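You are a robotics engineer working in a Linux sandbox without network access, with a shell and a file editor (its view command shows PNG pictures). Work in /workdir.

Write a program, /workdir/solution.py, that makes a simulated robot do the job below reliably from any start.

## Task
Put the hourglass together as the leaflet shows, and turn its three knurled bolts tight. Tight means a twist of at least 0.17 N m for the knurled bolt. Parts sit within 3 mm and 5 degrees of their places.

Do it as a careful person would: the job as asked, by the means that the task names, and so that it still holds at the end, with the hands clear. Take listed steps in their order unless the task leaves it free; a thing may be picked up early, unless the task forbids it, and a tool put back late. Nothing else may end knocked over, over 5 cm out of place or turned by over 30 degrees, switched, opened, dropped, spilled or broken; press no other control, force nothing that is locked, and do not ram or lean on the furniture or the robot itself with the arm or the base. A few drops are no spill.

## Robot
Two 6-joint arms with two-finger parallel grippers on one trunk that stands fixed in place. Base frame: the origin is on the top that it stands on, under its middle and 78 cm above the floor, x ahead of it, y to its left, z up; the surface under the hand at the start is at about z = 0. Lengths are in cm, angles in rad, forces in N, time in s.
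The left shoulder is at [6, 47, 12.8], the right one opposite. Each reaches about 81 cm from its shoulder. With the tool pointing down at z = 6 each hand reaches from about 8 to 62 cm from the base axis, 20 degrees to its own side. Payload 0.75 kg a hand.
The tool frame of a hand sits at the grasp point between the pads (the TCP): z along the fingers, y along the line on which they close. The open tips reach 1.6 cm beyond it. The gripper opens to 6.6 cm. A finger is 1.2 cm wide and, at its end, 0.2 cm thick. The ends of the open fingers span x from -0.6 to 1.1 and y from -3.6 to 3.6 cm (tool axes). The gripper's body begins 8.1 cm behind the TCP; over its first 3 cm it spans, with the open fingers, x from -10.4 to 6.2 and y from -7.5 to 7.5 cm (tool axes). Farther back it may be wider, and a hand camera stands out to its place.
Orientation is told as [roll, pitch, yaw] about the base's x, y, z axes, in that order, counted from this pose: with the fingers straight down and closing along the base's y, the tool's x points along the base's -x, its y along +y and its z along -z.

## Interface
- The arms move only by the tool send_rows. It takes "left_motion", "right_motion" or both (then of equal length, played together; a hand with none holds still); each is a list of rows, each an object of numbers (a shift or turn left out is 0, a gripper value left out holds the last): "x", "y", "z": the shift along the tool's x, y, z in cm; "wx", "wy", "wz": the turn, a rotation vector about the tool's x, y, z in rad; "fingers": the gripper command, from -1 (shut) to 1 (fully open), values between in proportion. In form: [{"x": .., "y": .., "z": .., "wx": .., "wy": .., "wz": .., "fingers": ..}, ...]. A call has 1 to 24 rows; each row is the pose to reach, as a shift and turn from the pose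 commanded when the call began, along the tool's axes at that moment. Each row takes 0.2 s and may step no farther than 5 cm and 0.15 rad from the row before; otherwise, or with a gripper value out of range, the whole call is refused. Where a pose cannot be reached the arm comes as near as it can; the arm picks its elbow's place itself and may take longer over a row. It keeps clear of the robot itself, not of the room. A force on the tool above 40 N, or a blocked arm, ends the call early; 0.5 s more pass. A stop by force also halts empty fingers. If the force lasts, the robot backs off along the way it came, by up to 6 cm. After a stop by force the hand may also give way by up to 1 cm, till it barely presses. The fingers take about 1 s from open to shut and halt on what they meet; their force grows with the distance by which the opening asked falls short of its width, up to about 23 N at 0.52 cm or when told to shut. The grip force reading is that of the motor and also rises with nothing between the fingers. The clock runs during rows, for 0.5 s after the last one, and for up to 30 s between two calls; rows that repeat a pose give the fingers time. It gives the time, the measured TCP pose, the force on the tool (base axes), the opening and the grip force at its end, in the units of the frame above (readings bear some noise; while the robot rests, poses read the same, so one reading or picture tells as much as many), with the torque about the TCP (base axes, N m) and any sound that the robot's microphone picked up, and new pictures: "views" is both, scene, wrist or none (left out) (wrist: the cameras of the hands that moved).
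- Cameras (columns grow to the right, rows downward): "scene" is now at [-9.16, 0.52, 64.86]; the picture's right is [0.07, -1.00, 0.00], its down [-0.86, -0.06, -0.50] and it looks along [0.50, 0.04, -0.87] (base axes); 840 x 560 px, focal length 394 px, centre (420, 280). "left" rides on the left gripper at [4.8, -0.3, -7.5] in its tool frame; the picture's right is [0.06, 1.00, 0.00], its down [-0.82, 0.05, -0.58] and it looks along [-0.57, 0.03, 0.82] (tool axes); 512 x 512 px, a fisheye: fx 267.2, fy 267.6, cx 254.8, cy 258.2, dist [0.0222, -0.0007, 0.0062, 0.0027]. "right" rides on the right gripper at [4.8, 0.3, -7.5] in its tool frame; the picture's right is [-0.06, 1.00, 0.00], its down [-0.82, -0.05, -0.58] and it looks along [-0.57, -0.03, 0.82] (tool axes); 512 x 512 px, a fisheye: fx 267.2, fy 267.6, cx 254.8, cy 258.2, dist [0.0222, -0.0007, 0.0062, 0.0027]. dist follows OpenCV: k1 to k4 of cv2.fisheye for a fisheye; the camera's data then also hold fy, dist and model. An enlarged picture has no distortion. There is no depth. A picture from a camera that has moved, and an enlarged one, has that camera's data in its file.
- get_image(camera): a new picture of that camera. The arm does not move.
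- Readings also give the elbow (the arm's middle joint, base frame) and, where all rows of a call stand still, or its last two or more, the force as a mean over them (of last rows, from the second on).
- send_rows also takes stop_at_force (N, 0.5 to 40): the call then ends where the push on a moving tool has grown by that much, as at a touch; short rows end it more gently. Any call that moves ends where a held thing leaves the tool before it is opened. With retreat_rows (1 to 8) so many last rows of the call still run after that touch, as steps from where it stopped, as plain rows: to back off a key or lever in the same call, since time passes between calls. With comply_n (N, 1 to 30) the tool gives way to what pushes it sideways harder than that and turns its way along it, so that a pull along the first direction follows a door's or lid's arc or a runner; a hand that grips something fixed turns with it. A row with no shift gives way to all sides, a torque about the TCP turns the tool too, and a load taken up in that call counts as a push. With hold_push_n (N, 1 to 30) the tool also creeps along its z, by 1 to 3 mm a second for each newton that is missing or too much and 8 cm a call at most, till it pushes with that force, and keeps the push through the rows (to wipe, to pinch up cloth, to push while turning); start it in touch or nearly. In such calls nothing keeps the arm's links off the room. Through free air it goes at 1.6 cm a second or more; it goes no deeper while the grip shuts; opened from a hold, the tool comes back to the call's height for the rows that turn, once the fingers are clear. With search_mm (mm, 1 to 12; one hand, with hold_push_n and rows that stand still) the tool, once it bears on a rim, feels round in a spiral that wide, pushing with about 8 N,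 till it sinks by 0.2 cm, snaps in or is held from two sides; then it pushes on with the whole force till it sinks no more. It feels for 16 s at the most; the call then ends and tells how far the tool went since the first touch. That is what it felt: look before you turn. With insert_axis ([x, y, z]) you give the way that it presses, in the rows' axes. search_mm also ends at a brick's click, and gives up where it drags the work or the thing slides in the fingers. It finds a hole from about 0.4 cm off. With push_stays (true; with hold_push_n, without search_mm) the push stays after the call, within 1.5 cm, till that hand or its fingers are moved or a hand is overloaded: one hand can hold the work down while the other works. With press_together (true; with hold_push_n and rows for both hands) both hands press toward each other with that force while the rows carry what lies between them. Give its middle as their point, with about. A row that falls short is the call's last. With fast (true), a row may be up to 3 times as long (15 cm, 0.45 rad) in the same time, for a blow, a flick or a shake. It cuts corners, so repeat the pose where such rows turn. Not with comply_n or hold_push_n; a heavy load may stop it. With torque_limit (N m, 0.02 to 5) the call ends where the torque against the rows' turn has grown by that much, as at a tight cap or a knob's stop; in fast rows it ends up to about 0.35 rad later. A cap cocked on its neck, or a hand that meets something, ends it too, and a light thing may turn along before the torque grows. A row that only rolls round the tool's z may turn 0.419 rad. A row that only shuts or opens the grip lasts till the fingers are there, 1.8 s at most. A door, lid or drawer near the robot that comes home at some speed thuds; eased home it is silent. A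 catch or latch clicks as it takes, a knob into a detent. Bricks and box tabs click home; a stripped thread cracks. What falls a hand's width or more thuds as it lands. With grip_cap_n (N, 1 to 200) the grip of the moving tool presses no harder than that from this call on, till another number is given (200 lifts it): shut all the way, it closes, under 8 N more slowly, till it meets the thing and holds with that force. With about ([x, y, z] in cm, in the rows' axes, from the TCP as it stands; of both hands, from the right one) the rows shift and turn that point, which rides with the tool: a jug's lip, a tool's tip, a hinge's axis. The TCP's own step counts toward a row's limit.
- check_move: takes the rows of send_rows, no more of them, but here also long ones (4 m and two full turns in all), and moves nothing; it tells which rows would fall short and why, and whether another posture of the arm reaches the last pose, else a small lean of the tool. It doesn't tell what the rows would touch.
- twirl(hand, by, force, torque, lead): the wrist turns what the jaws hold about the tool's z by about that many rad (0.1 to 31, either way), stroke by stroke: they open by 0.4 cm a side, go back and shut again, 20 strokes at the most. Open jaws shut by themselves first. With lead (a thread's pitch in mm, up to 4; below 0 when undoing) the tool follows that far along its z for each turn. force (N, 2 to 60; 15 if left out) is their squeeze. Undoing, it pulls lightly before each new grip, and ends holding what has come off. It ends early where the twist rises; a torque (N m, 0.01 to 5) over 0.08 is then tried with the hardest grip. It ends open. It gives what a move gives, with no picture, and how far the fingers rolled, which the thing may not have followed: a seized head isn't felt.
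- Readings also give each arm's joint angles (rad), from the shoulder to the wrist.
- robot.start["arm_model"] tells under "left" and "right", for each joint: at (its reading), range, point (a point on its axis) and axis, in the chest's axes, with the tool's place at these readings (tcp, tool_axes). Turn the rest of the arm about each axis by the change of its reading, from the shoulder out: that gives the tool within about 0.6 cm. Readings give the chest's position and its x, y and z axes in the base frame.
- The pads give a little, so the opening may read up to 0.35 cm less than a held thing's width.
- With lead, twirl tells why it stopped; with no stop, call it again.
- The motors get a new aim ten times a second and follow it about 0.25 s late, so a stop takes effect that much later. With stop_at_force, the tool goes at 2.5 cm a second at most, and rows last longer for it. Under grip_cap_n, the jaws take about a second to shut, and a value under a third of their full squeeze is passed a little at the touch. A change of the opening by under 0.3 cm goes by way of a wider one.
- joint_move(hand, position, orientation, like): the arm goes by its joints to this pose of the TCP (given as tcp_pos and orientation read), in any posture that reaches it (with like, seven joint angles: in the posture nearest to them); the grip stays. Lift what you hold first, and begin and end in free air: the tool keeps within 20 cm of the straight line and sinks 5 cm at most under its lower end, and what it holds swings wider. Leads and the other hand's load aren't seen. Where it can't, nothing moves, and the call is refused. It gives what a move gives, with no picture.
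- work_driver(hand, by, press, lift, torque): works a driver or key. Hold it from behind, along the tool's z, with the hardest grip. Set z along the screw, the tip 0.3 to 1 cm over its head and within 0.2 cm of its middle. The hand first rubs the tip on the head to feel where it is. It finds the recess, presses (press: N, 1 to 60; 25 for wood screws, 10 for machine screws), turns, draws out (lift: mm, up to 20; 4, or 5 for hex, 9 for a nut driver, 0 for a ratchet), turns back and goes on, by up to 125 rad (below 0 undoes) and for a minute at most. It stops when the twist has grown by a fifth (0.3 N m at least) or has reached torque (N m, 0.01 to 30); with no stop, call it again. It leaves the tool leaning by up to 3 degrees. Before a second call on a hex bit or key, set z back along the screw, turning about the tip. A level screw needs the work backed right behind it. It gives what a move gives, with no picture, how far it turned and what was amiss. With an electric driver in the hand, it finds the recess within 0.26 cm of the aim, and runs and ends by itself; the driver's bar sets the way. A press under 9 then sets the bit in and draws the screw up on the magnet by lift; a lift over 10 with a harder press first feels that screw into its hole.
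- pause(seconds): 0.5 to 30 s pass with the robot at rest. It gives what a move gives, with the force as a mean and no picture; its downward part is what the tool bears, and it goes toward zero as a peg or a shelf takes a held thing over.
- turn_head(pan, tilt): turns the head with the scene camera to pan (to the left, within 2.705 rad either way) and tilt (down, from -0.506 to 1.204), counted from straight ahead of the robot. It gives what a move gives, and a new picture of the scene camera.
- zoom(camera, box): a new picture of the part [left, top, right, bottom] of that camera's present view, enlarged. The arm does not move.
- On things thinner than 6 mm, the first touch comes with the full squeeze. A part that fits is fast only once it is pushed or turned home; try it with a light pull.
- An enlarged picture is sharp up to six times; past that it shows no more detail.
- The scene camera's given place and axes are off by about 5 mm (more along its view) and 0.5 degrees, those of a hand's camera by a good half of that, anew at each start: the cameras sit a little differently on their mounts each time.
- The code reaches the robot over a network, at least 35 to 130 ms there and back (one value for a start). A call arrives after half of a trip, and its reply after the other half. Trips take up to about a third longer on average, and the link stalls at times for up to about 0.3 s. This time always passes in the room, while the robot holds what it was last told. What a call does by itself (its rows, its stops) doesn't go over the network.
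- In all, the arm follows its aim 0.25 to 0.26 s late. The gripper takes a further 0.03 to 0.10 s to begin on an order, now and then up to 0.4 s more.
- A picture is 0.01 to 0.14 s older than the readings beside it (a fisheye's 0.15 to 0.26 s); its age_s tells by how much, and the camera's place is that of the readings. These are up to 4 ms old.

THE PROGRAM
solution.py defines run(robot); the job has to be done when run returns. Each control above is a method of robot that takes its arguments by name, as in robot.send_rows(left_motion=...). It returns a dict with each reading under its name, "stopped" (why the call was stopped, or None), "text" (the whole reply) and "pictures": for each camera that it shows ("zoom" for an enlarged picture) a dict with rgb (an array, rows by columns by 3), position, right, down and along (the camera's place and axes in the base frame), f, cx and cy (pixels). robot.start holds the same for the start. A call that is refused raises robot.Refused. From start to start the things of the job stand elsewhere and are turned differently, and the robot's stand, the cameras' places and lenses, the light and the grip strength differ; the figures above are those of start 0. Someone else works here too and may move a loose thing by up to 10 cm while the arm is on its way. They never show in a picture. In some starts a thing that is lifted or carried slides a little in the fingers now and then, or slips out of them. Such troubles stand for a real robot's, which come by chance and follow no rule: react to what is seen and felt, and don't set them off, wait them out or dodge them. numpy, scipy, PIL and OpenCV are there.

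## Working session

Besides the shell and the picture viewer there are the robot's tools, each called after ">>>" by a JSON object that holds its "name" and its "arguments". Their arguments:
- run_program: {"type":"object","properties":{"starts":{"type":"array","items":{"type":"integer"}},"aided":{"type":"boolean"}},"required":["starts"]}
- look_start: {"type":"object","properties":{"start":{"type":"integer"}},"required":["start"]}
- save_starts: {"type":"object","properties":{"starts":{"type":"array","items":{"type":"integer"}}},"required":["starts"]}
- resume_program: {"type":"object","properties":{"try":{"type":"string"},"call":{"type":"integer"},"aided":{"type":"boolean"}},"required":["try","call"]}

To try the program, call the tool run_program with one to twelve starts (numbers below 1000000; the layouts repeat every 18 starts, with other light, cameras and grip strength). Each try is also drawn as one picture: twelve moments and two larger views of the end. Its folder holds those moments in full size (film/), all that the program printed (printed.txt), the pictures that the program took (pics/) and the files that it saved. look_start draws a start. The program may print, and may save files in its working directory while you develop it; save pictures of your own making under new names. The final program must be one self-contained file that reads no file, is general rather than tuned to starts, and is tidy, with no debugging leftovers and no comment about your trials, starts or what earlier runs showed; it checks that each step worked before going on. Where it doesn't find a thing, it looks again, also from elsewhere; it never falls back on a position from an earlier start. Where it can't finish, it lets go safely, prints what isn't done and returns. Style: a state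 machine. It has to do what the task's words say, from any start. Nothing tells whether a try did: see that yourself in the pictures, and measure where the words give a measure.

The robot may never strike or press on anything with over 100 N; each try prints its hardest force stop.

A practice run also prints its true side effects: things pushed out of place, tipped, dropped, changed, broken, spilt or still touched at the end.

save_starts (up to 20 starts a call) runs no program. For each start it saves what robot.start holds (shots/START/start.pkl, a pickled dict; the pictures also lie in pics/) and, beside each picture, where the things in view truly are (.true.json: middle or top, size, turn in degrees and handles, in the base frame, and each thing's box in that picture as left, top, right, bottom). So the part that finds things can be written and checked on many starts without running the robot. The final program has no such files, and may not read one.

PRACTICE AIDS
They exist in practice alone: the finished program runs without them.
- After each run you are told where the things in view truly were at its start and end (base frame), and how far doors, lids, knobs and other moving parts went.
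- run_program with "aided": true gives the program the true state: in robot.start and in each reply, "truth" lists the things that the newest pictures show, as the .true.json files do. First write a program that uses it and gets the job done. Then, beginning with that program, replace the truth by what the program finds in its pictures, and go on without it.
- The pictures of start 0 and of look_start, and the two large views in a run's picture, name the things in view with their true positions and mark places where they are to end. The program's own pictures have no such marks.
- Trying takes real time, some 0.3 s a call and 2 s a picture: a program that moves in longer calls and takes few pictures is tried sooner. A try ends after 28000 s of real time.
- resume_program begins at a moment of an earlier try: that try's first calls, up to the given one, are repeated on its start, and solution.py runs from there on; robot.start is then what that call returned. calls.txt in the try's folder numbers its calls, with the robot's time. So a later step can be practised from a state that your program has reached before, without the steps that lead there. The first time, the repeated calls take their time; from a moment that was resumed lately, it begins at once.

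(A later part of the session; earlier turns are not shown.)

```bash
cd /workdir; cat src/c_fit.py src/c_kinds.py
```

```text
# ---------------------------------------------------------------------------- pictures and materials

CONTRAST = np.array([[1 / 3, 1, 0], [1 / 3, -1, 0.8], [1 / 3, 0, -0.8]], np.float32)
TONES = np.array([[1 / 3, 1, 0], [1 / 3, -1, 1], [1 / 3, 0, -1]], np.float32)


def tone(rgb):
    """Brightness, redness and yellowness on a logarithmic scale."""
    return np.log(rgb + np.float32(10)) @ TONES


# How much a tone, taken relative to the table's, looks like a material.

def marble(t):
    return ramp(t[..., 1], -0.2, -0.36)


def walnut(t):
    return ramp(t[..., 1], 0.07, 0.17) * ramp(t[..., 0], -0.3, -0.6) * ramp(t[..., 2], 0.8, 0.55)


def cork(t):
    return ramp(t[..., 0], -0.5, -0.85) * ramp(t[..., 1], -0.2, -0.07) * ramp(t[..., 2], 0.65, 0.45)


def brass(t):
    return ramp(t[..., 2] - 0.7 * np.abs(t[..., 1]), 0.2, 0.5)


def sand(t):
    return ramp(t[..., 2] - t[..., 1], -0.28, -0.5)


class View:
    """One picture with its lens. Points are given in the camera's own frame."""

    def __init__(self, picture, table_tone=0.0):
        self.rgb, self.table_tone = picture["rgb"], table_tone
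        self.given = pose(picture["position"], Rotation.from_matrix(
            np.array([picture["right"], picture["down"], picture["along"]]).T).as_matrix())
        self.focal = np.array([picture["f"], picture.get("fy", picture["f"])], float)
        self.centre = np.array([picture["cx"], picture["cy"]], float) - 0.5
        self.dist = picture.get("dist")
        self.size = np.array(self.rgb.shape[1::-1])
        self.smooth = cv2.GaussianBlur(self.rgb.astype(np.float32), (0, 0), 0.8)
        self.clear = np.zeros(self.rgb.shape[:2], np.uint8)
        self.clear[3:-3, 3:-3] = 1
        if self.dist is not None:
            self.clear &= cv2.circle(0 * self.clear, tuple(int(c) for c in self.centre), 282, 1, -1)

    def bend(self, theta):
        square, (k1, k2, k3, k4) = theta * theta, self.dist
        return theta * (1 + square * (k1 + square * (k2 + square * (k3 + square * k4))))

    def project(self, C):
        if self.dist is None:
            return self.centre + self.focal * C[..., :2] / np.maximum(C[..., 2:], 1e-3)
        r = np.maximum(np.hypot(C[..., :1], C[..., 1:2]), 1e-9)
        return self.centre + self.focal * C[..., :2] / r * self.bend(np.arctan2(r, C[..., 2:]))

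    def blank(self, C):
        """Takes the convex body with these corners out of the picture."""
        C = C[C[:, 2] > 0.3]
        if len(C) > 2:
            outline = cv2.convexHull(np.clip(self.project(C), -9000, 9000).astype(np.int32))
            cv2.fillConvexPoly(self.clear, outline, 0)

    def shows(self, U):
        at = np.clip(U, 0, self.size - 1).astype(int)
        return self.clear[at[..., 1], at[..., 0]] > 0

    def tones(self, rgb):
        return tone(rgb) - self.table_tone

    def mask(self, material):
        return material(self.tones(self.smooth)).astype(np.float32)


def sample(image, U):
    U = U.astype(np.float32)
    return cv2.remap(image, U[..., 0], U[..., 1], cv2.INTER_LINEAR, borderMode=cv2.BORDER_REPLICATE)


def edge_score(inner, outer, sort, material):
    """How much a change from the inner to the outer tone looks like this sort of edge of the material."""
    change = outer - inner
    size = np.linalg.norm(change * np.float32([1, 2.5, 2]), axis=-1)
    size = np.where(sort == HOLE, np.maximum(-1.5 * change[..., 0], 0.5 * size), size)
    size = np.where(sort == CLEAR, 2 * size, size)
    inside, outside = material(inner), material(outer)
    suits = np.where(sort == OUTLINE, (0.2 + 0.8 * inside) * (1 - 0.5 * outside), 0.2 + 0.6 * inside)
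    return np.tanh(np.maximum(size - 0.04, 0) / 0.4) * np.where(sort == CLEAR, 0.7, suits)


# ---------------------------------------------------------------------------- outline fitting

class Trace:
    """The edges of one body that show in one picture, and where the picture has edges near them."""

    def __init__(self, view, kind, T, hidden):
        self.view, self.material = view, kind.material
        eye = inverse(T)[:3, 3]
        rows = kind.shape.edges(eye)
        C = apply(T, rows[:, :3])
        seen = view.shows(view.project(C)) & (C[:, 2] > 1)
        seen &= ~kind.shape.hides(rows[:, :3] + 0.02 * unit(rows[:, 6:9]), eye) & ~hidden(C)
        rows, C = rows[seen], C[seen]
        self.points, self.sort, self.start, self.count = rows[:, :3], rows[:, 9], view.project(C), len(rows)
        self.along = unit(view.project(C + 0.01 * rows[:, 3:6] @ T[:3, :3].T) - self.start)
        normal = np.c_[self.along[:, 1], -self.along[:, 0]]
        outward = view.project(C + 0.01 * rows[:, 6:9] @ T[:3, :3].T) - self.start
        self.normal = normal * np.where((normal * outward).sum(1) < 0, -1, 1)[:, None]

    def scan(self, reach):
        span = int(reach) + 5
        steps = np.arange(-span, span + 1.0)
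        line = self.start[:, None] + steps[None, :, None] * self.normal[:, None]
        colours = sum(sample(self.view.smooth, line + s * self.along[:, None]) for s in (-1.2, 0, 1.2)) / 3
        size = np.linalg.norm((colours[:, 2:] - colours[:, :-2]) @ CONTRAST, axis=-1)
        left, mid, right = size[:, 1:-3], size[:, 2:-2], size[:, 3:-1]
        tones = self.view.tones(colours)
        score = edge_score(tones[:, 1:-5], tones[:, 5:-1], self.sort[:, None], self.material)
        self.peak = np.where((mid > left) & (mid >= right) & self.view.shows(line[:, 3:-3]), score, 0)
        nudge = 0.5 * (right - left) / np.maximum(2 * mid - left - right, 1e-6)
        self.offset = steps[3:-3] + np.clip(nudge, -0.5, 0.5)

    def moved(self, T):
        """How far each edge point lies along its normal when the body is at T."""
        return ((self.view.project(apply(T, self.points)) - self.start) * self.normal).sum(1)

    def match(self, at, width):
        """The likeliest picture edge for each point, and the trust in it."""
        score = self.peak * np.exp(-0.5 * ((self.offset - at[:, None]) / width) ** 2)
        best = score.argmax(1)[:, None]
        top = np.take_along_axis(score, best, 1)[:, 0]
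        return np.take_along_axis(self.offset, best, 1)[:, 0], top / (top + 0.25)


class Sight:
    """One part in one picture: expected at a pose in the camera's frame, within a covariance.

    Its offset from that pose is a shift and a turn about the part's middle.
    """

    def __init__(self, view, kind, expected, spread, blockers):
        self.view, self.kind, self.expected, self.spread = view, kind, expected, spread
        self.blockers = [(shape, inverse(T)) for shape, T in blockers]
        self.offset, self.settled, self.support, self.surprise = np.zeros(6), spread, 0.0, 0.0
        self.trace = self.traced()

    def place(self, offset):
        return self.expected @ twist(offset) @ pose(-self.kind.middle)

    def hidden(self, C):
        hidden = np.zeros(len(C), bool)
        for shape, back in self.blockers:
            hidden |= shape.hides(apply(back, C), back[:3, 3])
        return hidden

    def traced(self):
        trace = Trace(self.view, self.kind, self.place(self.offset), self.hidden)
        trace.slopes = np.array([trace.moved(self.place(self.offset + d)) * 1e3 for d in 1e-3 * np.eye(6)]).T
        return trace

    def doubt(self):
        """How many pixels the edges may lie from where they are expected."""
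        return math.sqrt(((self.trace.slopes @ self.spread) * self.trace.slopes).sum(1).mean())

    def search(self, chance):
        """Draws poses, ever closer to those in which the outline encloses the part's material."""
        trace = self.trace
        use = np.flatnonzero(trace.sort == OUTLINE if (trace.sort == OUTLINE).sum() > 30 else trace.sort <= CREASE)
        if len(use) < 8:
            return
        use = use[::len(use) // 70 + 1]
        root, mask = np.linalg.cholesky(self.spread), self.view.mask(self.kind.material)
        points, normal, pixels = trace.points[use] - self.kind.middle, trace.normal[use], trace.slopes[use] @ root
        mean, scatter = np.zeros(6), 1.4 * np.eye(6)
        for _ in range(6):
            blur = float(np.clip(0.2 * norm(pixels @ scatter) / math.sqrt(len(use)), 1.2, 12))
            Z = mean + chance.standard_normal((600, 6)) @ scatter.T
            D = Z @ root.T
            P = points @ Rotation.from_rotvec(D[:, 3:]).as_matrix().transpose(0, 2, 1) + D[:, None, :3]
            U, soft = self.view.project(apply(self.expected, P)), cv2.GaussianBlur(mask, (0, 0), blur)
            contrast = sample(soft, U - 1.3 * blur * normal) - sample(soft, U + 1.3 * blur * normal)
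            best = Z[np.argsort(0.002 * (Z ** 2).sum(1) - contrast.mean(1))[:25]]
            mean = best[:8].mean(0)
            scatter = np.linalg.cholesky(np.cov(best.T) + 0.1 * scatter @ scatter.T)
        self.offset = root @ mean

    def refine(self, widest):
        """Lays the part's edges on the picture's edges, looking for them ever closer by."""
        prior, finest = np.linalg.inv(self.spread), max(1.0, 0.0012 * self.view.focal[0])
        for width in np.geomspace(max(widest, 1.5 * finest), finest, 5):
            trace = self.trace = self.traced()
            if not trace.count:
                return
            trace.scan(2.5 * width)
            step = np.zeros(6)
            for shrink in (1, 0.7, 0.5):
                at = trace.slopes @ step
                target, trust = trace.match(at, width)
                scale = max(0.6 * width * shrink, 0.5 * finest)
                weight = trust / (1 + ((target - at) / scale) ** 2) / (2 * scale) ** 2
                self.settled = np.linalg.inv(prior + trace.slopes.T @ (trace.slopes * weight[:, None]))
                pull = trace.slopes.T @ (weight * (target - at)) - prior @ (self.offset + step)
                step = step + self.settled @ pull
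            self.offset = self.offset + step
        self.support = float(np.mean((trust > 0.4) & (np.abs(target - at) < 1.3 * finest)))
        self.surprise = math.sqrt(self.offset @ prior @ self.offset)

    def solve(self, chance):
        """Fits from the expected pose and, if that is in doubt, from the best pose of a search too."""
        doubt, focal = self.doubt(), self.view.focal[0]
        self.refine(min(1.5 * doubt, 0.012 * focal))
        if doubt > 0.004 * focal and (self.support < 0.8 or doubt > 0.015 * focal):
            rival = copy.copy(self)
            rival.offset, rival.support = np.zeros(6), 0.0
            rival.trace = rival.traced()
            rival.search(chance)
            rival.refine(min(doubt, 0.008 * focal))
            if rival.merit() > self.merit():
                return rival
        return self

    def merit(self):
        return self.support * min(self.trace.count, 60) / 60 - 0.003 * self.surprise ** 2


# ---------------------------------------------------------------------------- the kinds of parts

# Where the fingertips hold a part (a point in its frame), its width there, how far the fingers open
# for it, the tool's pitches to choose from, and how high it must rise to come off its stand.
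Grip = namedtuple("Grip", "point width opening pitches rise")


class Kind:
    """What is known of a kind of part. Its frame has the origin under its middle and z along its axis.

    hull lists cylinders (x, y, radius, bottom, top) that enclose it; inside and outside are points
    that show, and do not show, its material; level is the height at which it is laid out.
    """

    def __init__(self, name, shape, material, hull, inside, outside, level=0.0, grip=None, turned=True):
        self.name, self.shape, self.material, self.hull = name, shape, material, np.array(hull, float)
        self.stencil, self.inside = np.vstack([inside, outside]), len(inside)
        self.level, self.grip, self.turned, self.middle = level, grip, turned, UP * shape.height / 2
        self.screen = shape.wall if isinstance(shape, Vessel) else shape
        balls = []
        for x, y, radius, bottom, top in hull:
            size = min(radius, (top - bottom) / 2, 1.3)
            for z in np.linspace(bottom + size, top - size, 1 + math.ceil((top - bottom - 2 * size) / 1.3)):
                balls += [(x + a, y + b, z, size) for a, b, _ in circle(radius - size, 0, 8 if radius > size else 1)]
        self.balls = np.array(balls)


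def plate_outline():
    end = [(SEAT_RADIUS + 1.53 * math.cos(a), 1.53 * math.sin(a), 0) for a in np.radians(range(-90, 91, 30))]
    return threefold([(2.0, -1.5, 0)] + end + [(2.0, 1.5, 0)])[:, :2]


BASE = Kind(
    "base",
    Drilled(Lathe([(0, 0), (6.4, 0), (6.4, 2.19), (6.1, 2.5), (2.128, 2.5), (2.128, 1.8), (0, 1.8)],
                  creases=(2,), holes=(4,), skip=(1,), spacing=0.3), 0.58),
    marble, [(0, 0, 6.4, 0, 2.5)], circle(3.3, 2.5, 4) + circle(5.6, 2.5, 8), circle(8.2, 1.2, 12), turned=False)
RING = Kind(
    "cork ring",
    Lathe([(1.23, 0), (1.98, 0), (2.1, 0.12), (2.1, 1.58), (1.98, 1.7), (1.23, 1.7), (1.23, 0)]),
    cork, [(0, 0, 2.1, 0, 1.7)], circle(1.66, 1.7, 8), circle(3.3, 0.85, 8),
    grip=Grip((0, 0, 0.9), 4.2, 5.8, (0.1, 0.2, 0.3), 1.5))
GLASS = Kind(
    "sand glass",
    Vessel(Lathe(mirrored([(0, 0), (1.05, 0), (1.19, 0.14), (1.19, 1.1), (1.62, 1.1), (2.35, 1.75), (2.5, 2.55),
                           (2.28, 3.4), (1.55, 4.45), (0.35, 5.6)], 11.2)),
           Lathe([(0, 0.1), (1.07, 0.1), (1.07, 1.2), (1.55, 1.2), (2.24, 1.8), (2.38, 2.46), (0, 3.75)])),
    sand, [(0, 0, 1.2, 0, 11.2), (0, 0, 2.5, 1.3, 9.9)], circle(1.4, 2.6, 6), circle(3.7, 2.4, 8),
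    grip=Grip((0, 0, 10.25), 2.38, 4.2, (0.1, 0.2, 0.3), 2.2))
PILLAR = Kind(
    "pillar",
    Lathe(mirrored([(0.32, 0), (0.41, 0), (0.538, 0.14), (0.538, 0.7), (0.888, 0.7), (0.888, 1.92), (0.735, 2.21),
                    (0.888, 2.5)], 13.1) + [(0.32, 0)], holes=(15,), skip=(0,)),
    walnut, [(0, 0, 0.9, 0, 13.1)], [(0, 0, z) for z in np.linspace(1, 12.3, 8)],
    [(x, 0, z) for x in (-1.9, 1.9) for z in (2, 5, 8, 11)], level=1.6,
    grip=Grip((0, 0, 9.8), 1.78, 3.4, (0.35, 0.5), 3.6))
PLATE = Kind(
    "top plate",
    Drilled(Prism(plate_outline(), 1.2), 0.625),
    walnut, [(0, 0, 2.5, 0, 1.2)] + [(x, y, 1.6, 0, 1.2) for x, y, _ in SEATS],
    threefold([(1.5, 0, 1.2), (3.2, 0, 1.2), (5.0, 0.95, 1.2), (5.0, -0.95, 1.2)]),
    threefold([(-4.2, 0, 0.6), (4.4, 3.2, 0.6), (4.4, -3.2, 0.6), (7.5, 0, 0.6)]),
    grip=Grip((3.1, 0, 0.25), 3.0, 4.8, (0.1, 0.2, 0.3), 1.5), turned=False)
BOLT = Kind(
    "knurled bolt",
    Lathe([(0, 0), (0.245, 0), (0.245, 14.25), (1.13, 14.25), (1.235, 14.36), (1.235, 15.72), (1.1, 15.85),
           (0, 15.85)]),
    brass, [(0, 0, 0.3, 0, 14.3), (0, 0, 1.25, 14.25, 15.85)],
    circle(0.6, 15.3, 4) + [(0, 0, z) for z in (5, 7.5, 10, 12.5)], circle(2.5, 15, 6), level=0.6,
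    grip=Grip((0, 0, 14.4), 2.47, 4.2, (0.65, 0.55, 0.4), 4.6))
HEAD_GRIP = UP * 16.05
```

```bash
cd /workdir; cat src/d_belief.py src/e_arm.py
```

```text
# ---------------------------------------------------------------------------- the belief about the world

class Belief:
    """One joint Gaussian over the errors of the cameras, of the arms and of the parts' poses."""

    def __init__(self):
        self.slots, self.mean, self.cov = {}, np.zeros(0), np.zeros((0, 0))

    def renew(self, name, sigma, keep=0.0):
        """Forgets all but the share keep of what is known about a block, whose spread is sigma."""
        sigma = np.asarray(sigma, float)
        if name not in self.slots:
            self.slots[name] = np.arange(len(self.mean), len(self.mean) + len(sigma))
            self.mean, self.cov = np.pad(self.mean, (0, len(sigma))), np.pad(self.cov, (0, len(sigma)))
        i = self.slots[name]
        self.mean[i] *= keep
        self.cov[i] *= keep
        self.cov[:, i] *= keep
        self.cov[i, i] += (1 - keep ** 2) * sigma ** 2

    def loosen(self, name, sigma):
        i = self.slots[name]
        self.cov[i, i] += np.asarray(sigma, float) ** 2

    def get(self, name, x=None):
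        return (self.mean if x is None else x)[self.slots[name]]

    def slopes(self, relation, blocks):
        """How a pose that depends on these blocks shifts and turns with the state."""
        back, slopes = inverse(relation(self.mean)), np.zeros((6, len(self.mean)))
        for i in np.concatenate([self.slots[name] for name in set(blocks)]):
            x = self.mean.copy()
            x[i] += 1e-5
            D = back @ relation(x)
            slopes[:, i] = np.array([*D[:3, 3], D[2, 1], D[0, 2], D[1, 0]]) * 1e5
        return slopes

    def absorb(self, relation, slopes, sight):
        """Takes in the pose that a sight has found for this relation."""
        gain, x = self.cov @ slopes.T @ np.linalg.inv(sight.spread), self.mean
        found = sight.expected @ twist(sight.offset)
        for _ in range(3):
            x = self.mean + gain @ (untwist(inverse(relation(x)) @ found) + slopes @ (x - self.mean))
        cov = self.cov - gain @ (sight.spread - sight.settled) @ gain.T
        self.mean, self.cov = x, (cov + cov.T) / 2


class Part:
    """A rigid part that lies on the table, sits on another part or is held by an arm."""

    def __init__(self, belief, name, kind):
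        self.belief, self.name, self.kind = belief, name, kind
        self.parent, self.anchor, self.offset = None, np.eye(4), np.eye(4)
        self.known = self.fitted = False

    def put(self, T, sigma, parent=None, pivot=(0, 0, 0)):
        """Sets the pose in the world; its errors are shifts and turns about the pivot, in the part's axes."""
        self.parent, self.known = parent, True
        self.anchor, self.offset = T @ pose(pivot), pose(-np.asarray(pivot, float))
        if parent is not None:
            self.anchor = inverse(parent.at()) @ self.anchor
        self.belief.renew(self.name, sigma)

    def at(self, x=None):
        T = self.anchor @ twist(self.belief.get(self.name, x)) @ self.offset
        return T if self.parent is None else self.parent.at(x) @ T

    def blocks(self):
        return [self.name] + (self.parent.blocks() if self.parent is not None else [])

    def middle(self):
        return apply(self.at(), self.kind.middle)

    def balls(self):
        return np.c_[apply(self.at(), self.kind.balls[:, :3]), self.kind.balls[:, 3]]

    def cylinders(self):
        """Rows of middle, axis, radius and half length."""
        T, hull = self.at(), self.kind.hull
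        middles = apply(T, np.c_[hull[:, :2], hull[:, 3:].mean(1)])
        return np.c_[middles, np.tile(T[:3, 2], (len(hull), 1)), hull[:, 2], (hull[:, 4] - hull[:, 3]) / 2]


def table_tone(view):
    """The usual tone of the table between the arms."""
    grid = np.stack(np.meshgrid(np.arange(5, 50.0), np.arange(-20, 25.0), [0.0]), -1).reshape(-1, 1, 3)
    U = view.project(apply(inverse(view.given), grid))
    tones = tone(sample(view.smooth, U)[view.shows(U)])
    return np.median(tones[tones[:, 0] > np.percentile(tones[:, 0], 80) - 0.5], 0)


class SceneCamera:
    def __init__(self, belief, picture):
        self.belief, self.name, self.whole = belief, "scene", View(picture)
        self.table_tone = table_tone(self.whole)
        belief.renew("scene", [0.5, 0.5, 0.8, 0.01, 0.01, 0.01])

    def at(self, x=None, q=None):
        return self.whole.given @ twist(self.belief.get("scene", x))

    def blocks(self):
        return ["scene"]


class HandCamera:
    def __init__(self, belief, arm, picture):
        self.belief, self.arm, self.whole, self.name = belief, arm, View(picture), arm.side
        self.table_tone = table_tone(self.whole)
        self.mount = inverse(arm.forward(arm.q)) @ self.whole.given
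        belief.renew(arm.side + " camera", [0.3, 0.3, 0.45, 0.006, 0.006, 0.006])

    def at(self, x=None, q=None):
        return self.arm.at(x, q) @ self.mount @ twist(self.belief.get(self.name + " camera", x))

    def blocks(self):
        return self.arm.blocks() + [self.name + " camera"]


# ---------------------------------------------------------------------------- the arms

TOOL_DOWN = np.diag([-1.0, 1.0, -1.0])
TOOL_AHEAD = np.array([[0, 0, 1.0], [0, 1, 0], [-1, 0, 0]])
UPPER_ARM, FOREARM, HAND_LENGTH = np.array([6.0, 0, 30.0]), 30.0, 20.0
JOINTS = [0, 1, 3, 4, 5, 6]
PLAY = np.array([1.2, 1.2, 1.5, 2.5, 2.5, 2.5]) * 1e-3


def tool_axes(azimuth, pitch):
    """The fingers point down, raised by pitch toward the azimuth, and close along a level line."""
    return rot_z(azimuth) @ rot_y(-pitch) @ TOOL_DOWN


class Linkage:
    """The kinematics of one arm: as its motors read it, and corrected by the belief."""

    def __init__(self, belief, side, start):
        self.belief, self.side, self.sign = belief, side, 1 if side == "right" else -1
        model = start["arm_model"][side]
        self.shoulder = np.round(np.add(model["point"][1], start["chest position"]), 1)
        self.low, self.high = np.array(model["range"])[JOINTS].T
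        self.q = np.array(start[side + "_joint angles"])[JOINTS]
        self.read(start)
        belief.renew(side + " zero", [0.025, 0.01, 0.012, 0.05, 0.04, 0.04])
        belief.renew(side + " flex", [0.005, 0.005, 0.02, 0.025])
        belief.renew(side + " play", PLAY)

    def read(self, reply):
        R = Rotation.from_euler("xyz", reply[self.side + "_orientation"]).as_matrix() @ TOOL_DOWN
        rough = np.array(reply[self.side + "_joint angles"])[JOINTS]
        q = self.solve(pose(reply[self.side + "_tcp_pos"], R), rough)
        self.q = q if q is not None and np.abs(q - rough).max() < 0.02 else rough
        self.gap = reply[self.side + "_finger_gap"]
        self.squeeze = reply[self.side + "_grasp_force"]
        self.force = np.array(reply[self.side + "_ft_force"])

    def links(self, q):
        """Elbow, wrist and tool pose for these joint angles."""
        A = rot_z(self.sign * q[0]) @ rot_y(q[1])
        B = A @ rot_y(q[2] - math.pi / 2)
        C = B @ rot_x(self.sign * q[3]) @ rot_y(q[4]) @ rot_x(self.sign * q[5])
        elbow = self.shoulder + A @ UPPER_ARM
        wrist = elbow + FOREARM * B[:, 0]
        return elbow, wrist, pose(wrist + HAND_LENGTH * C[:, 0], C @ TOOL_AHEAD)

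    def forward(self, q):
        return self.links(q)[2]

    def solve(self, T, like=None):
        """Joint angles for a tool pose, elbow up; the wrist is flipped only if like has it so."""
        w = T[:3, 3] - HAND_LENGTH * T[:3, 2] - self.shoulder
        azimuth, out, upper = math.atan2(w[1], w[0]), math.hypot(w[0], w[1]), norm(UPPER_ARM)
        c = (upper ** 2 + w @ w - FOREARM ** 2) / (2 * upper * norm(w))
        if abs(c) > 1:
            return None
        raised = math.atan2(w[2], out) + math.acos(c)
        slope = math.atan2(w[2] - upper * math.sin(raised), out - upper * math.cos(raised))
        shoulder = math.pi / 2 - raised - math.atan2(UPPER_ARM[0], UPPER_ARM[2])
        M = (rot_z(azimuth) @ rot_y(-slope)).T @ T[:3, :3] @ TOOL_AHEAD.T
        s = -1 if like is not None and like[4] < 0 else 1
        return np.array([self.sign * azimuth, shoulder, math.pi / 2 - shoulder - slope,
                         self.sign * math.atan2(s * M[1, 0], -s * M[2, 0]),
                         s * math.acos(np.clip(M[0, 0], -1, 1)),
                         self.sign * math.atan2(s * M[0, 1], s * M[0, 2])])

    def error(self, q, x=None):
        """How far the joints truly stand from these readings: zero offsets, sag and play."""
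        elbow, wrist, T = self.links(q)
        load = T[:3, 3] - 11 * T[:3, 2]
        across, along = rot_z(self.sign * q[0])[:, 1], (wrist - elbow) / FOREARM
        bend = rot_vec(along * self.sign * q[3]) @ across
        arms = [(across, load - self.shoulder), (across, load - elbow),
                (self.sign * along, load - wrist), (bend, load - wrist)]
        levers = np.array([a[1] * r[0] - a[0] * r[1] for a, r in arms]) / FOREARM
        error = self.belief.get(self.side + " zero", x) + self.belief.get(self.side + " play", x)
        error[1:5] += levers * self.belief.get(self.side + " flex", x)
        return error

    def at(self, x=None, q=None):
        """The tool's true pose, now or at the readings q."""
        q = self.q if q is None else q
        return self.forward(q + self.error(q, x))

    def blocks(self):
        return [self.side + name for name in (" zero", " flex", " play")]

    def joints_for(self, T):
        """The readings at which the tool truly stands at T, or None if that is beyond the arm."""
        q = self.solve(T)
        return None if q is None else q - self.error(q - self.error(q))

    def leeway(self, q):
        """The least angle that any joint has left before a stop or a stretched-out posture."""
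        if q is None:
            return -1.0
        return min((q - self.low).min(), (self.high - q).min(), q[4] - 0.15, q[2] - 0.3)


# The hand's shape in the tool's frame. A finger's sections give z, its x from and to, and its inner
# and outer y, counted from half the gap. Balls give x, y, z and radius.
TIP = np.array([0.37, 0, 1.5])
FINGER = np.array([(1.5, -0.15, 0.9, -0.1, 0.15), (0.4, -0.7, 1.1, 0, 0.5), (-0.9, -1.2, 1.4, 0.12, 1.1),
                   (-2.3, -1.7, 1.7, 0.27, 1.8), (-3.8, -2.25, 2.05, 0.42, 2.45), (-5.3, -2.8, 3.0, 0.58, 2.7),
                   (-7.2, -2.2, 2.4, 0.7, 2.7)])
FINGER_BALLS = np.array([(x, (inner + outer) / 2, z, r) for z, left, right, inner, outer in FINGER
                         for r in [(outer - inner) / 2] for x in np.linspace(left + r, right - r, 3)])
BODY_BALLS = np.array([(0, y, -9.2, 2.3) for y in (-5.6, -2.8, 0, 2.8, 5.6)] + [
    (5.1, 0, -8.4, 1.3), (0, 0, -12, 3.7), (-4.8, 0, -12, 2.4), (-8.4, 0, -11.8, 3.6), (0, 0, -17, 4), (0, 0, -21, 4.2)])


def finger_corners(gap, side, first, last, margin):
    return np.array([(x, side * (gap / 2 + y), z + margin) for z, left, right, inner, outer in FINGER[first:last]
                     for x in (left - margin, right + margin) for y in (inner - margin, outer + margin)])


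class Arm(Linkage):
    """An arm that is moved by rows, with the sag and the friction of its joints allowed for."""

    def __init__(self, link, belief, side, start):
        super().__init__(belief, side, start)
        self.link, self.load, self.camera = link, None, None
        self.aim, self.trim, self.lead, self.adrift = self.q, np.zeros(6), np.zeros(6), True
        self.home = self.solve(pose((28, -36 * self.sign, 27), tool_axes(0.46 * self.sign, 0.2)))

    def update(self, reply):
        before = self.q
        self.read(reply)
        moved = np.abs(self.q - before).max()
        if moved > 3e-4:
            self.belief.renew(self.side + " play", PLAY, 0.9 * math.exp(-moved / 0.3))

    def balls(self, q=None, gap=None):
        """Balls that enclose the fingers, the hand and the forearm."""
        q = self.q if q is None else q
        elbow, wrist, T = self.links(q + self.error(q))
        finger = FINGER_BALLS + (0, (self.gap if gap is None else gap) / 2, 0, 0)
        hand = np.vstack([finger, finger * (1, -1, 1, 1), BODY_BALLS])
        forearm = np.c_[np.linspace(wrist, elbow, 7)[1:], np.full(6, 4.2)]
        return np.vstack([np.c_[apply(T, hand[:, :3]), hand[:, 3]], forearm])

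    def holds(self):
        return self.load is not None and abs(self.gap - self.load.kind.grip.width) < 0.7

    def aim_for(self, q):
        """The command that leaves the joints at q: ahead of them by their sag and their lead on friction."""
        reach = norm((self.links(q)[1] - self.shoulder)[:2]) / FOREARM
        sag = np.array([0, 4.4 - 18.4 * reach, -7.4, 1.5, -1.8, 0])
        drag = np.array([2.4, 5.2 + 9.5 * reach, 5.9, 1.4, 2.9, 1.9])
        return q + self.trim + 1e-3 * (sag + drag * self.lead)

    def jump(self, q):
        """Goes by the robot's own joint move, after which the commanded pose is known."""
        self.trim, self.lead = np.zeros((2, 6))
        aim = self.aim_for(q)
        T = self.forward(aim)
        angles = Rotation.from_matrix(T[:3, :3] @ TOOL_DOWN.T).as_euler("xyz")
        reply = self.link.call("joint_move", hand=self.side, position=T[:3, 3].tolist(),
                               orientation=angles.tolist(), like=np.insert(q, 2, 0).tolist())
        self.aim, self.adrift = aim, False
        self.check(reply)

    def check(self, reply):
        if reply["stopped"] or "out of reach" in reply["text"]:
            self.aim, self.adrift = self.q, True
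            raise Trouble(f"the {self.side} arm stopped short: {reply['stopped'] or 'out of reach'}")
        if self.load is not None and not self.holds():
            raise Trouble(f"the {self.load.kind.name} has left the fingers")

    def send(self, aims, gap=None):
        """Commands these joint angles, one a row, and the fingers' gap."""
        steps = [self.aim]
        for aim in aims:
            step = untwist(inverse(self.forward(steps[-1])) @ self.forward(aim))
            count = max(1, math.ceil(max(norm(step[:3]) / 4.5, norm(step[3:]) / 0.135)))
            steps += list(np.linspace(steps[-1], aim, count + 1)[1:])
        fingers = {} if gap is None else {"fingers": float(np.clip(gap / 3.3 - 1, -1, 1))}
        for first in range(1, len(steps), 24):
            back, batch = inverse(self.forward(self.aim)), steps[first:first + 24]
            rows = [dict(zip(("x", "y", "z", "wx", "wy", "wz"), untwist(back @ self.forward(aim)).tolist()), **fingers)
                    for aim in batch]
            reply = self.link.call("send_rows", **{self.side + "_motion": rows})
            self.aim = batch[-1]
            self.check(reply)

    def follow(self, path, gap=None, free=True):
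        """Moves through these joint readings. In free air, what is missing at the end trims the next move.

        The shoulder's command ends well within its band of friction, so that the arm does not creep.
        """
        anchor, aims = self.q, []
        for q in path:
            moving = np.abs(q - anchor) > 7e-4
            self.lead, anchor = np.where(moving, np.sign(q - anchor), self.lead), np.where(moving, q, anchor)
            aims.append(self.aim_for(q))
        self.lead[1] *= 0.5
        self.send([(self.aim + aims[0]) / 2] + aims + [aims[-1]] * 2 + [self.aim_for(path[-1])], gap)
        if free:
            self.trim = self.trim + 0.4 * np.clip(path[-1] - self.q, -0.015, 0.015)

    def inch(self, T, point):
        """A small step that takes a point of the tool, and its heading, toward T by shoulder and wrist alone.

        The robot ignores steps under a millimetre, so the shoulder's command swings within its friction.
        """
        now, used = self.at(), np.eye(6)[[1, 3, 4, 5]]

        def change(A):
            return np.r_[apply(A, point) - apply(now, point), 5 * vec_of(A[:3, :3] @ now[:3, :3].T)[2]]

        slopes = np.array([change(self.at(q=self.q + 1e-4 * joint)) * 1e4 for joint in used])
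        step = np.linalg.solve(slopes @ slopes.T + np.eye(4), slopes @ (change(T) * (0.75, 0.75, 1, 0.75))) @ used
        way = np.sign(step) * (np.abs(step) > (0, 1.5e-3, 0, 6e-4, 6e-4, 1.5e-3))
        self.trim = self.trim + self.aim - self.aim_for(self.q)
        self.lead = np.where((way != 0) & (way * self.lead < 0.7), 0.7 * way, self.lead)
        aim = self.aim_for(self.q + np.abs(way) * np.clip(step, -0.03, 0.03))
        swung = aim - used[0] * math.copysign(0.006, self.lead[1])
        self.send([(self.aim + swung) / 2, swung, aim, aim])

    def line(self, goal, vias=(), point=TIP, pace=2.5):
        """Readings that take a point of the tool straight to the readings goal; None if out of reach."""
        start, end = self.at(), self.at(q=goal)
        corners = np.array([apply(start, point), *vias, apply(end, point)])
        marks = np.r_[0, np.cumsum(np.linalg.norm(np.diff(corners, axis=0), axis=1) + 1e-6)]
        count = math.ceil(1.25 * max(marks[-1] / pace, norm(goal - self.q) * 20 / pace))
        speeds = np.minimum(np.minimum(np.arange(1, count + 1), np.arange(count, 0, -1)), 3)
        path, least = [], min(0.02, self.leeway(self.q) - 0.01, self.leeway(goal))
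        for t in np.cumsum(speeds)[:-1] / speeds.sum():
            R = self.at(q=self.q + t * (goal - self.q))[:3, :3]
            q = self.joints_for(pose([np.interp(t * marks[-1], marks, c) for c in corners.T] - R @ point, R))
            if self.leeway(q) < least or np.abs(q - (path[-1] if path else self.q)).max() > 0.5:
                return None
            path.append(q)
        return path + [goal]

    def glide(self, T, point=TIP, pace=1.2, free=True):
        """Takes the tool to the true pose T, and this point of it in a straight line."""
        goal = self.joints_for(T)
        path = self.line(goal, point=point, pace=pace) if self.leeway(goal) > 0.01 else None
        if path is None:
            raise Trouble(f"the {self.side} arm cannot reach")
        self.follow(path, free=free)

    def settle(self, T, point=TIP, within=0.1, pace=1.2):
        """Takes the tool to T and corrects until a point of it stands there; its height may be off by more."""
        for _ in range(6):
            off = norm((apply(self.at(), point) - apply(T, point)) * (1, 1, 0.5))
            if off > 0.45 or norm(vec_of(inverse(T) @ self.at())) > 0.03:
                self.glide(T, point, pace)
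            elif off > within:
                self.inch(T, point)

    def fingers(self, gap):
        self.send([self.aim] * 3, gap)

    def twirl(self, **arguments):
        before = self.q
        reply = self.link.call("twirl", hand=self.side, **arguments)
        self.aim, self.adrift = self.aim + self.q - before, True
        return reply
```

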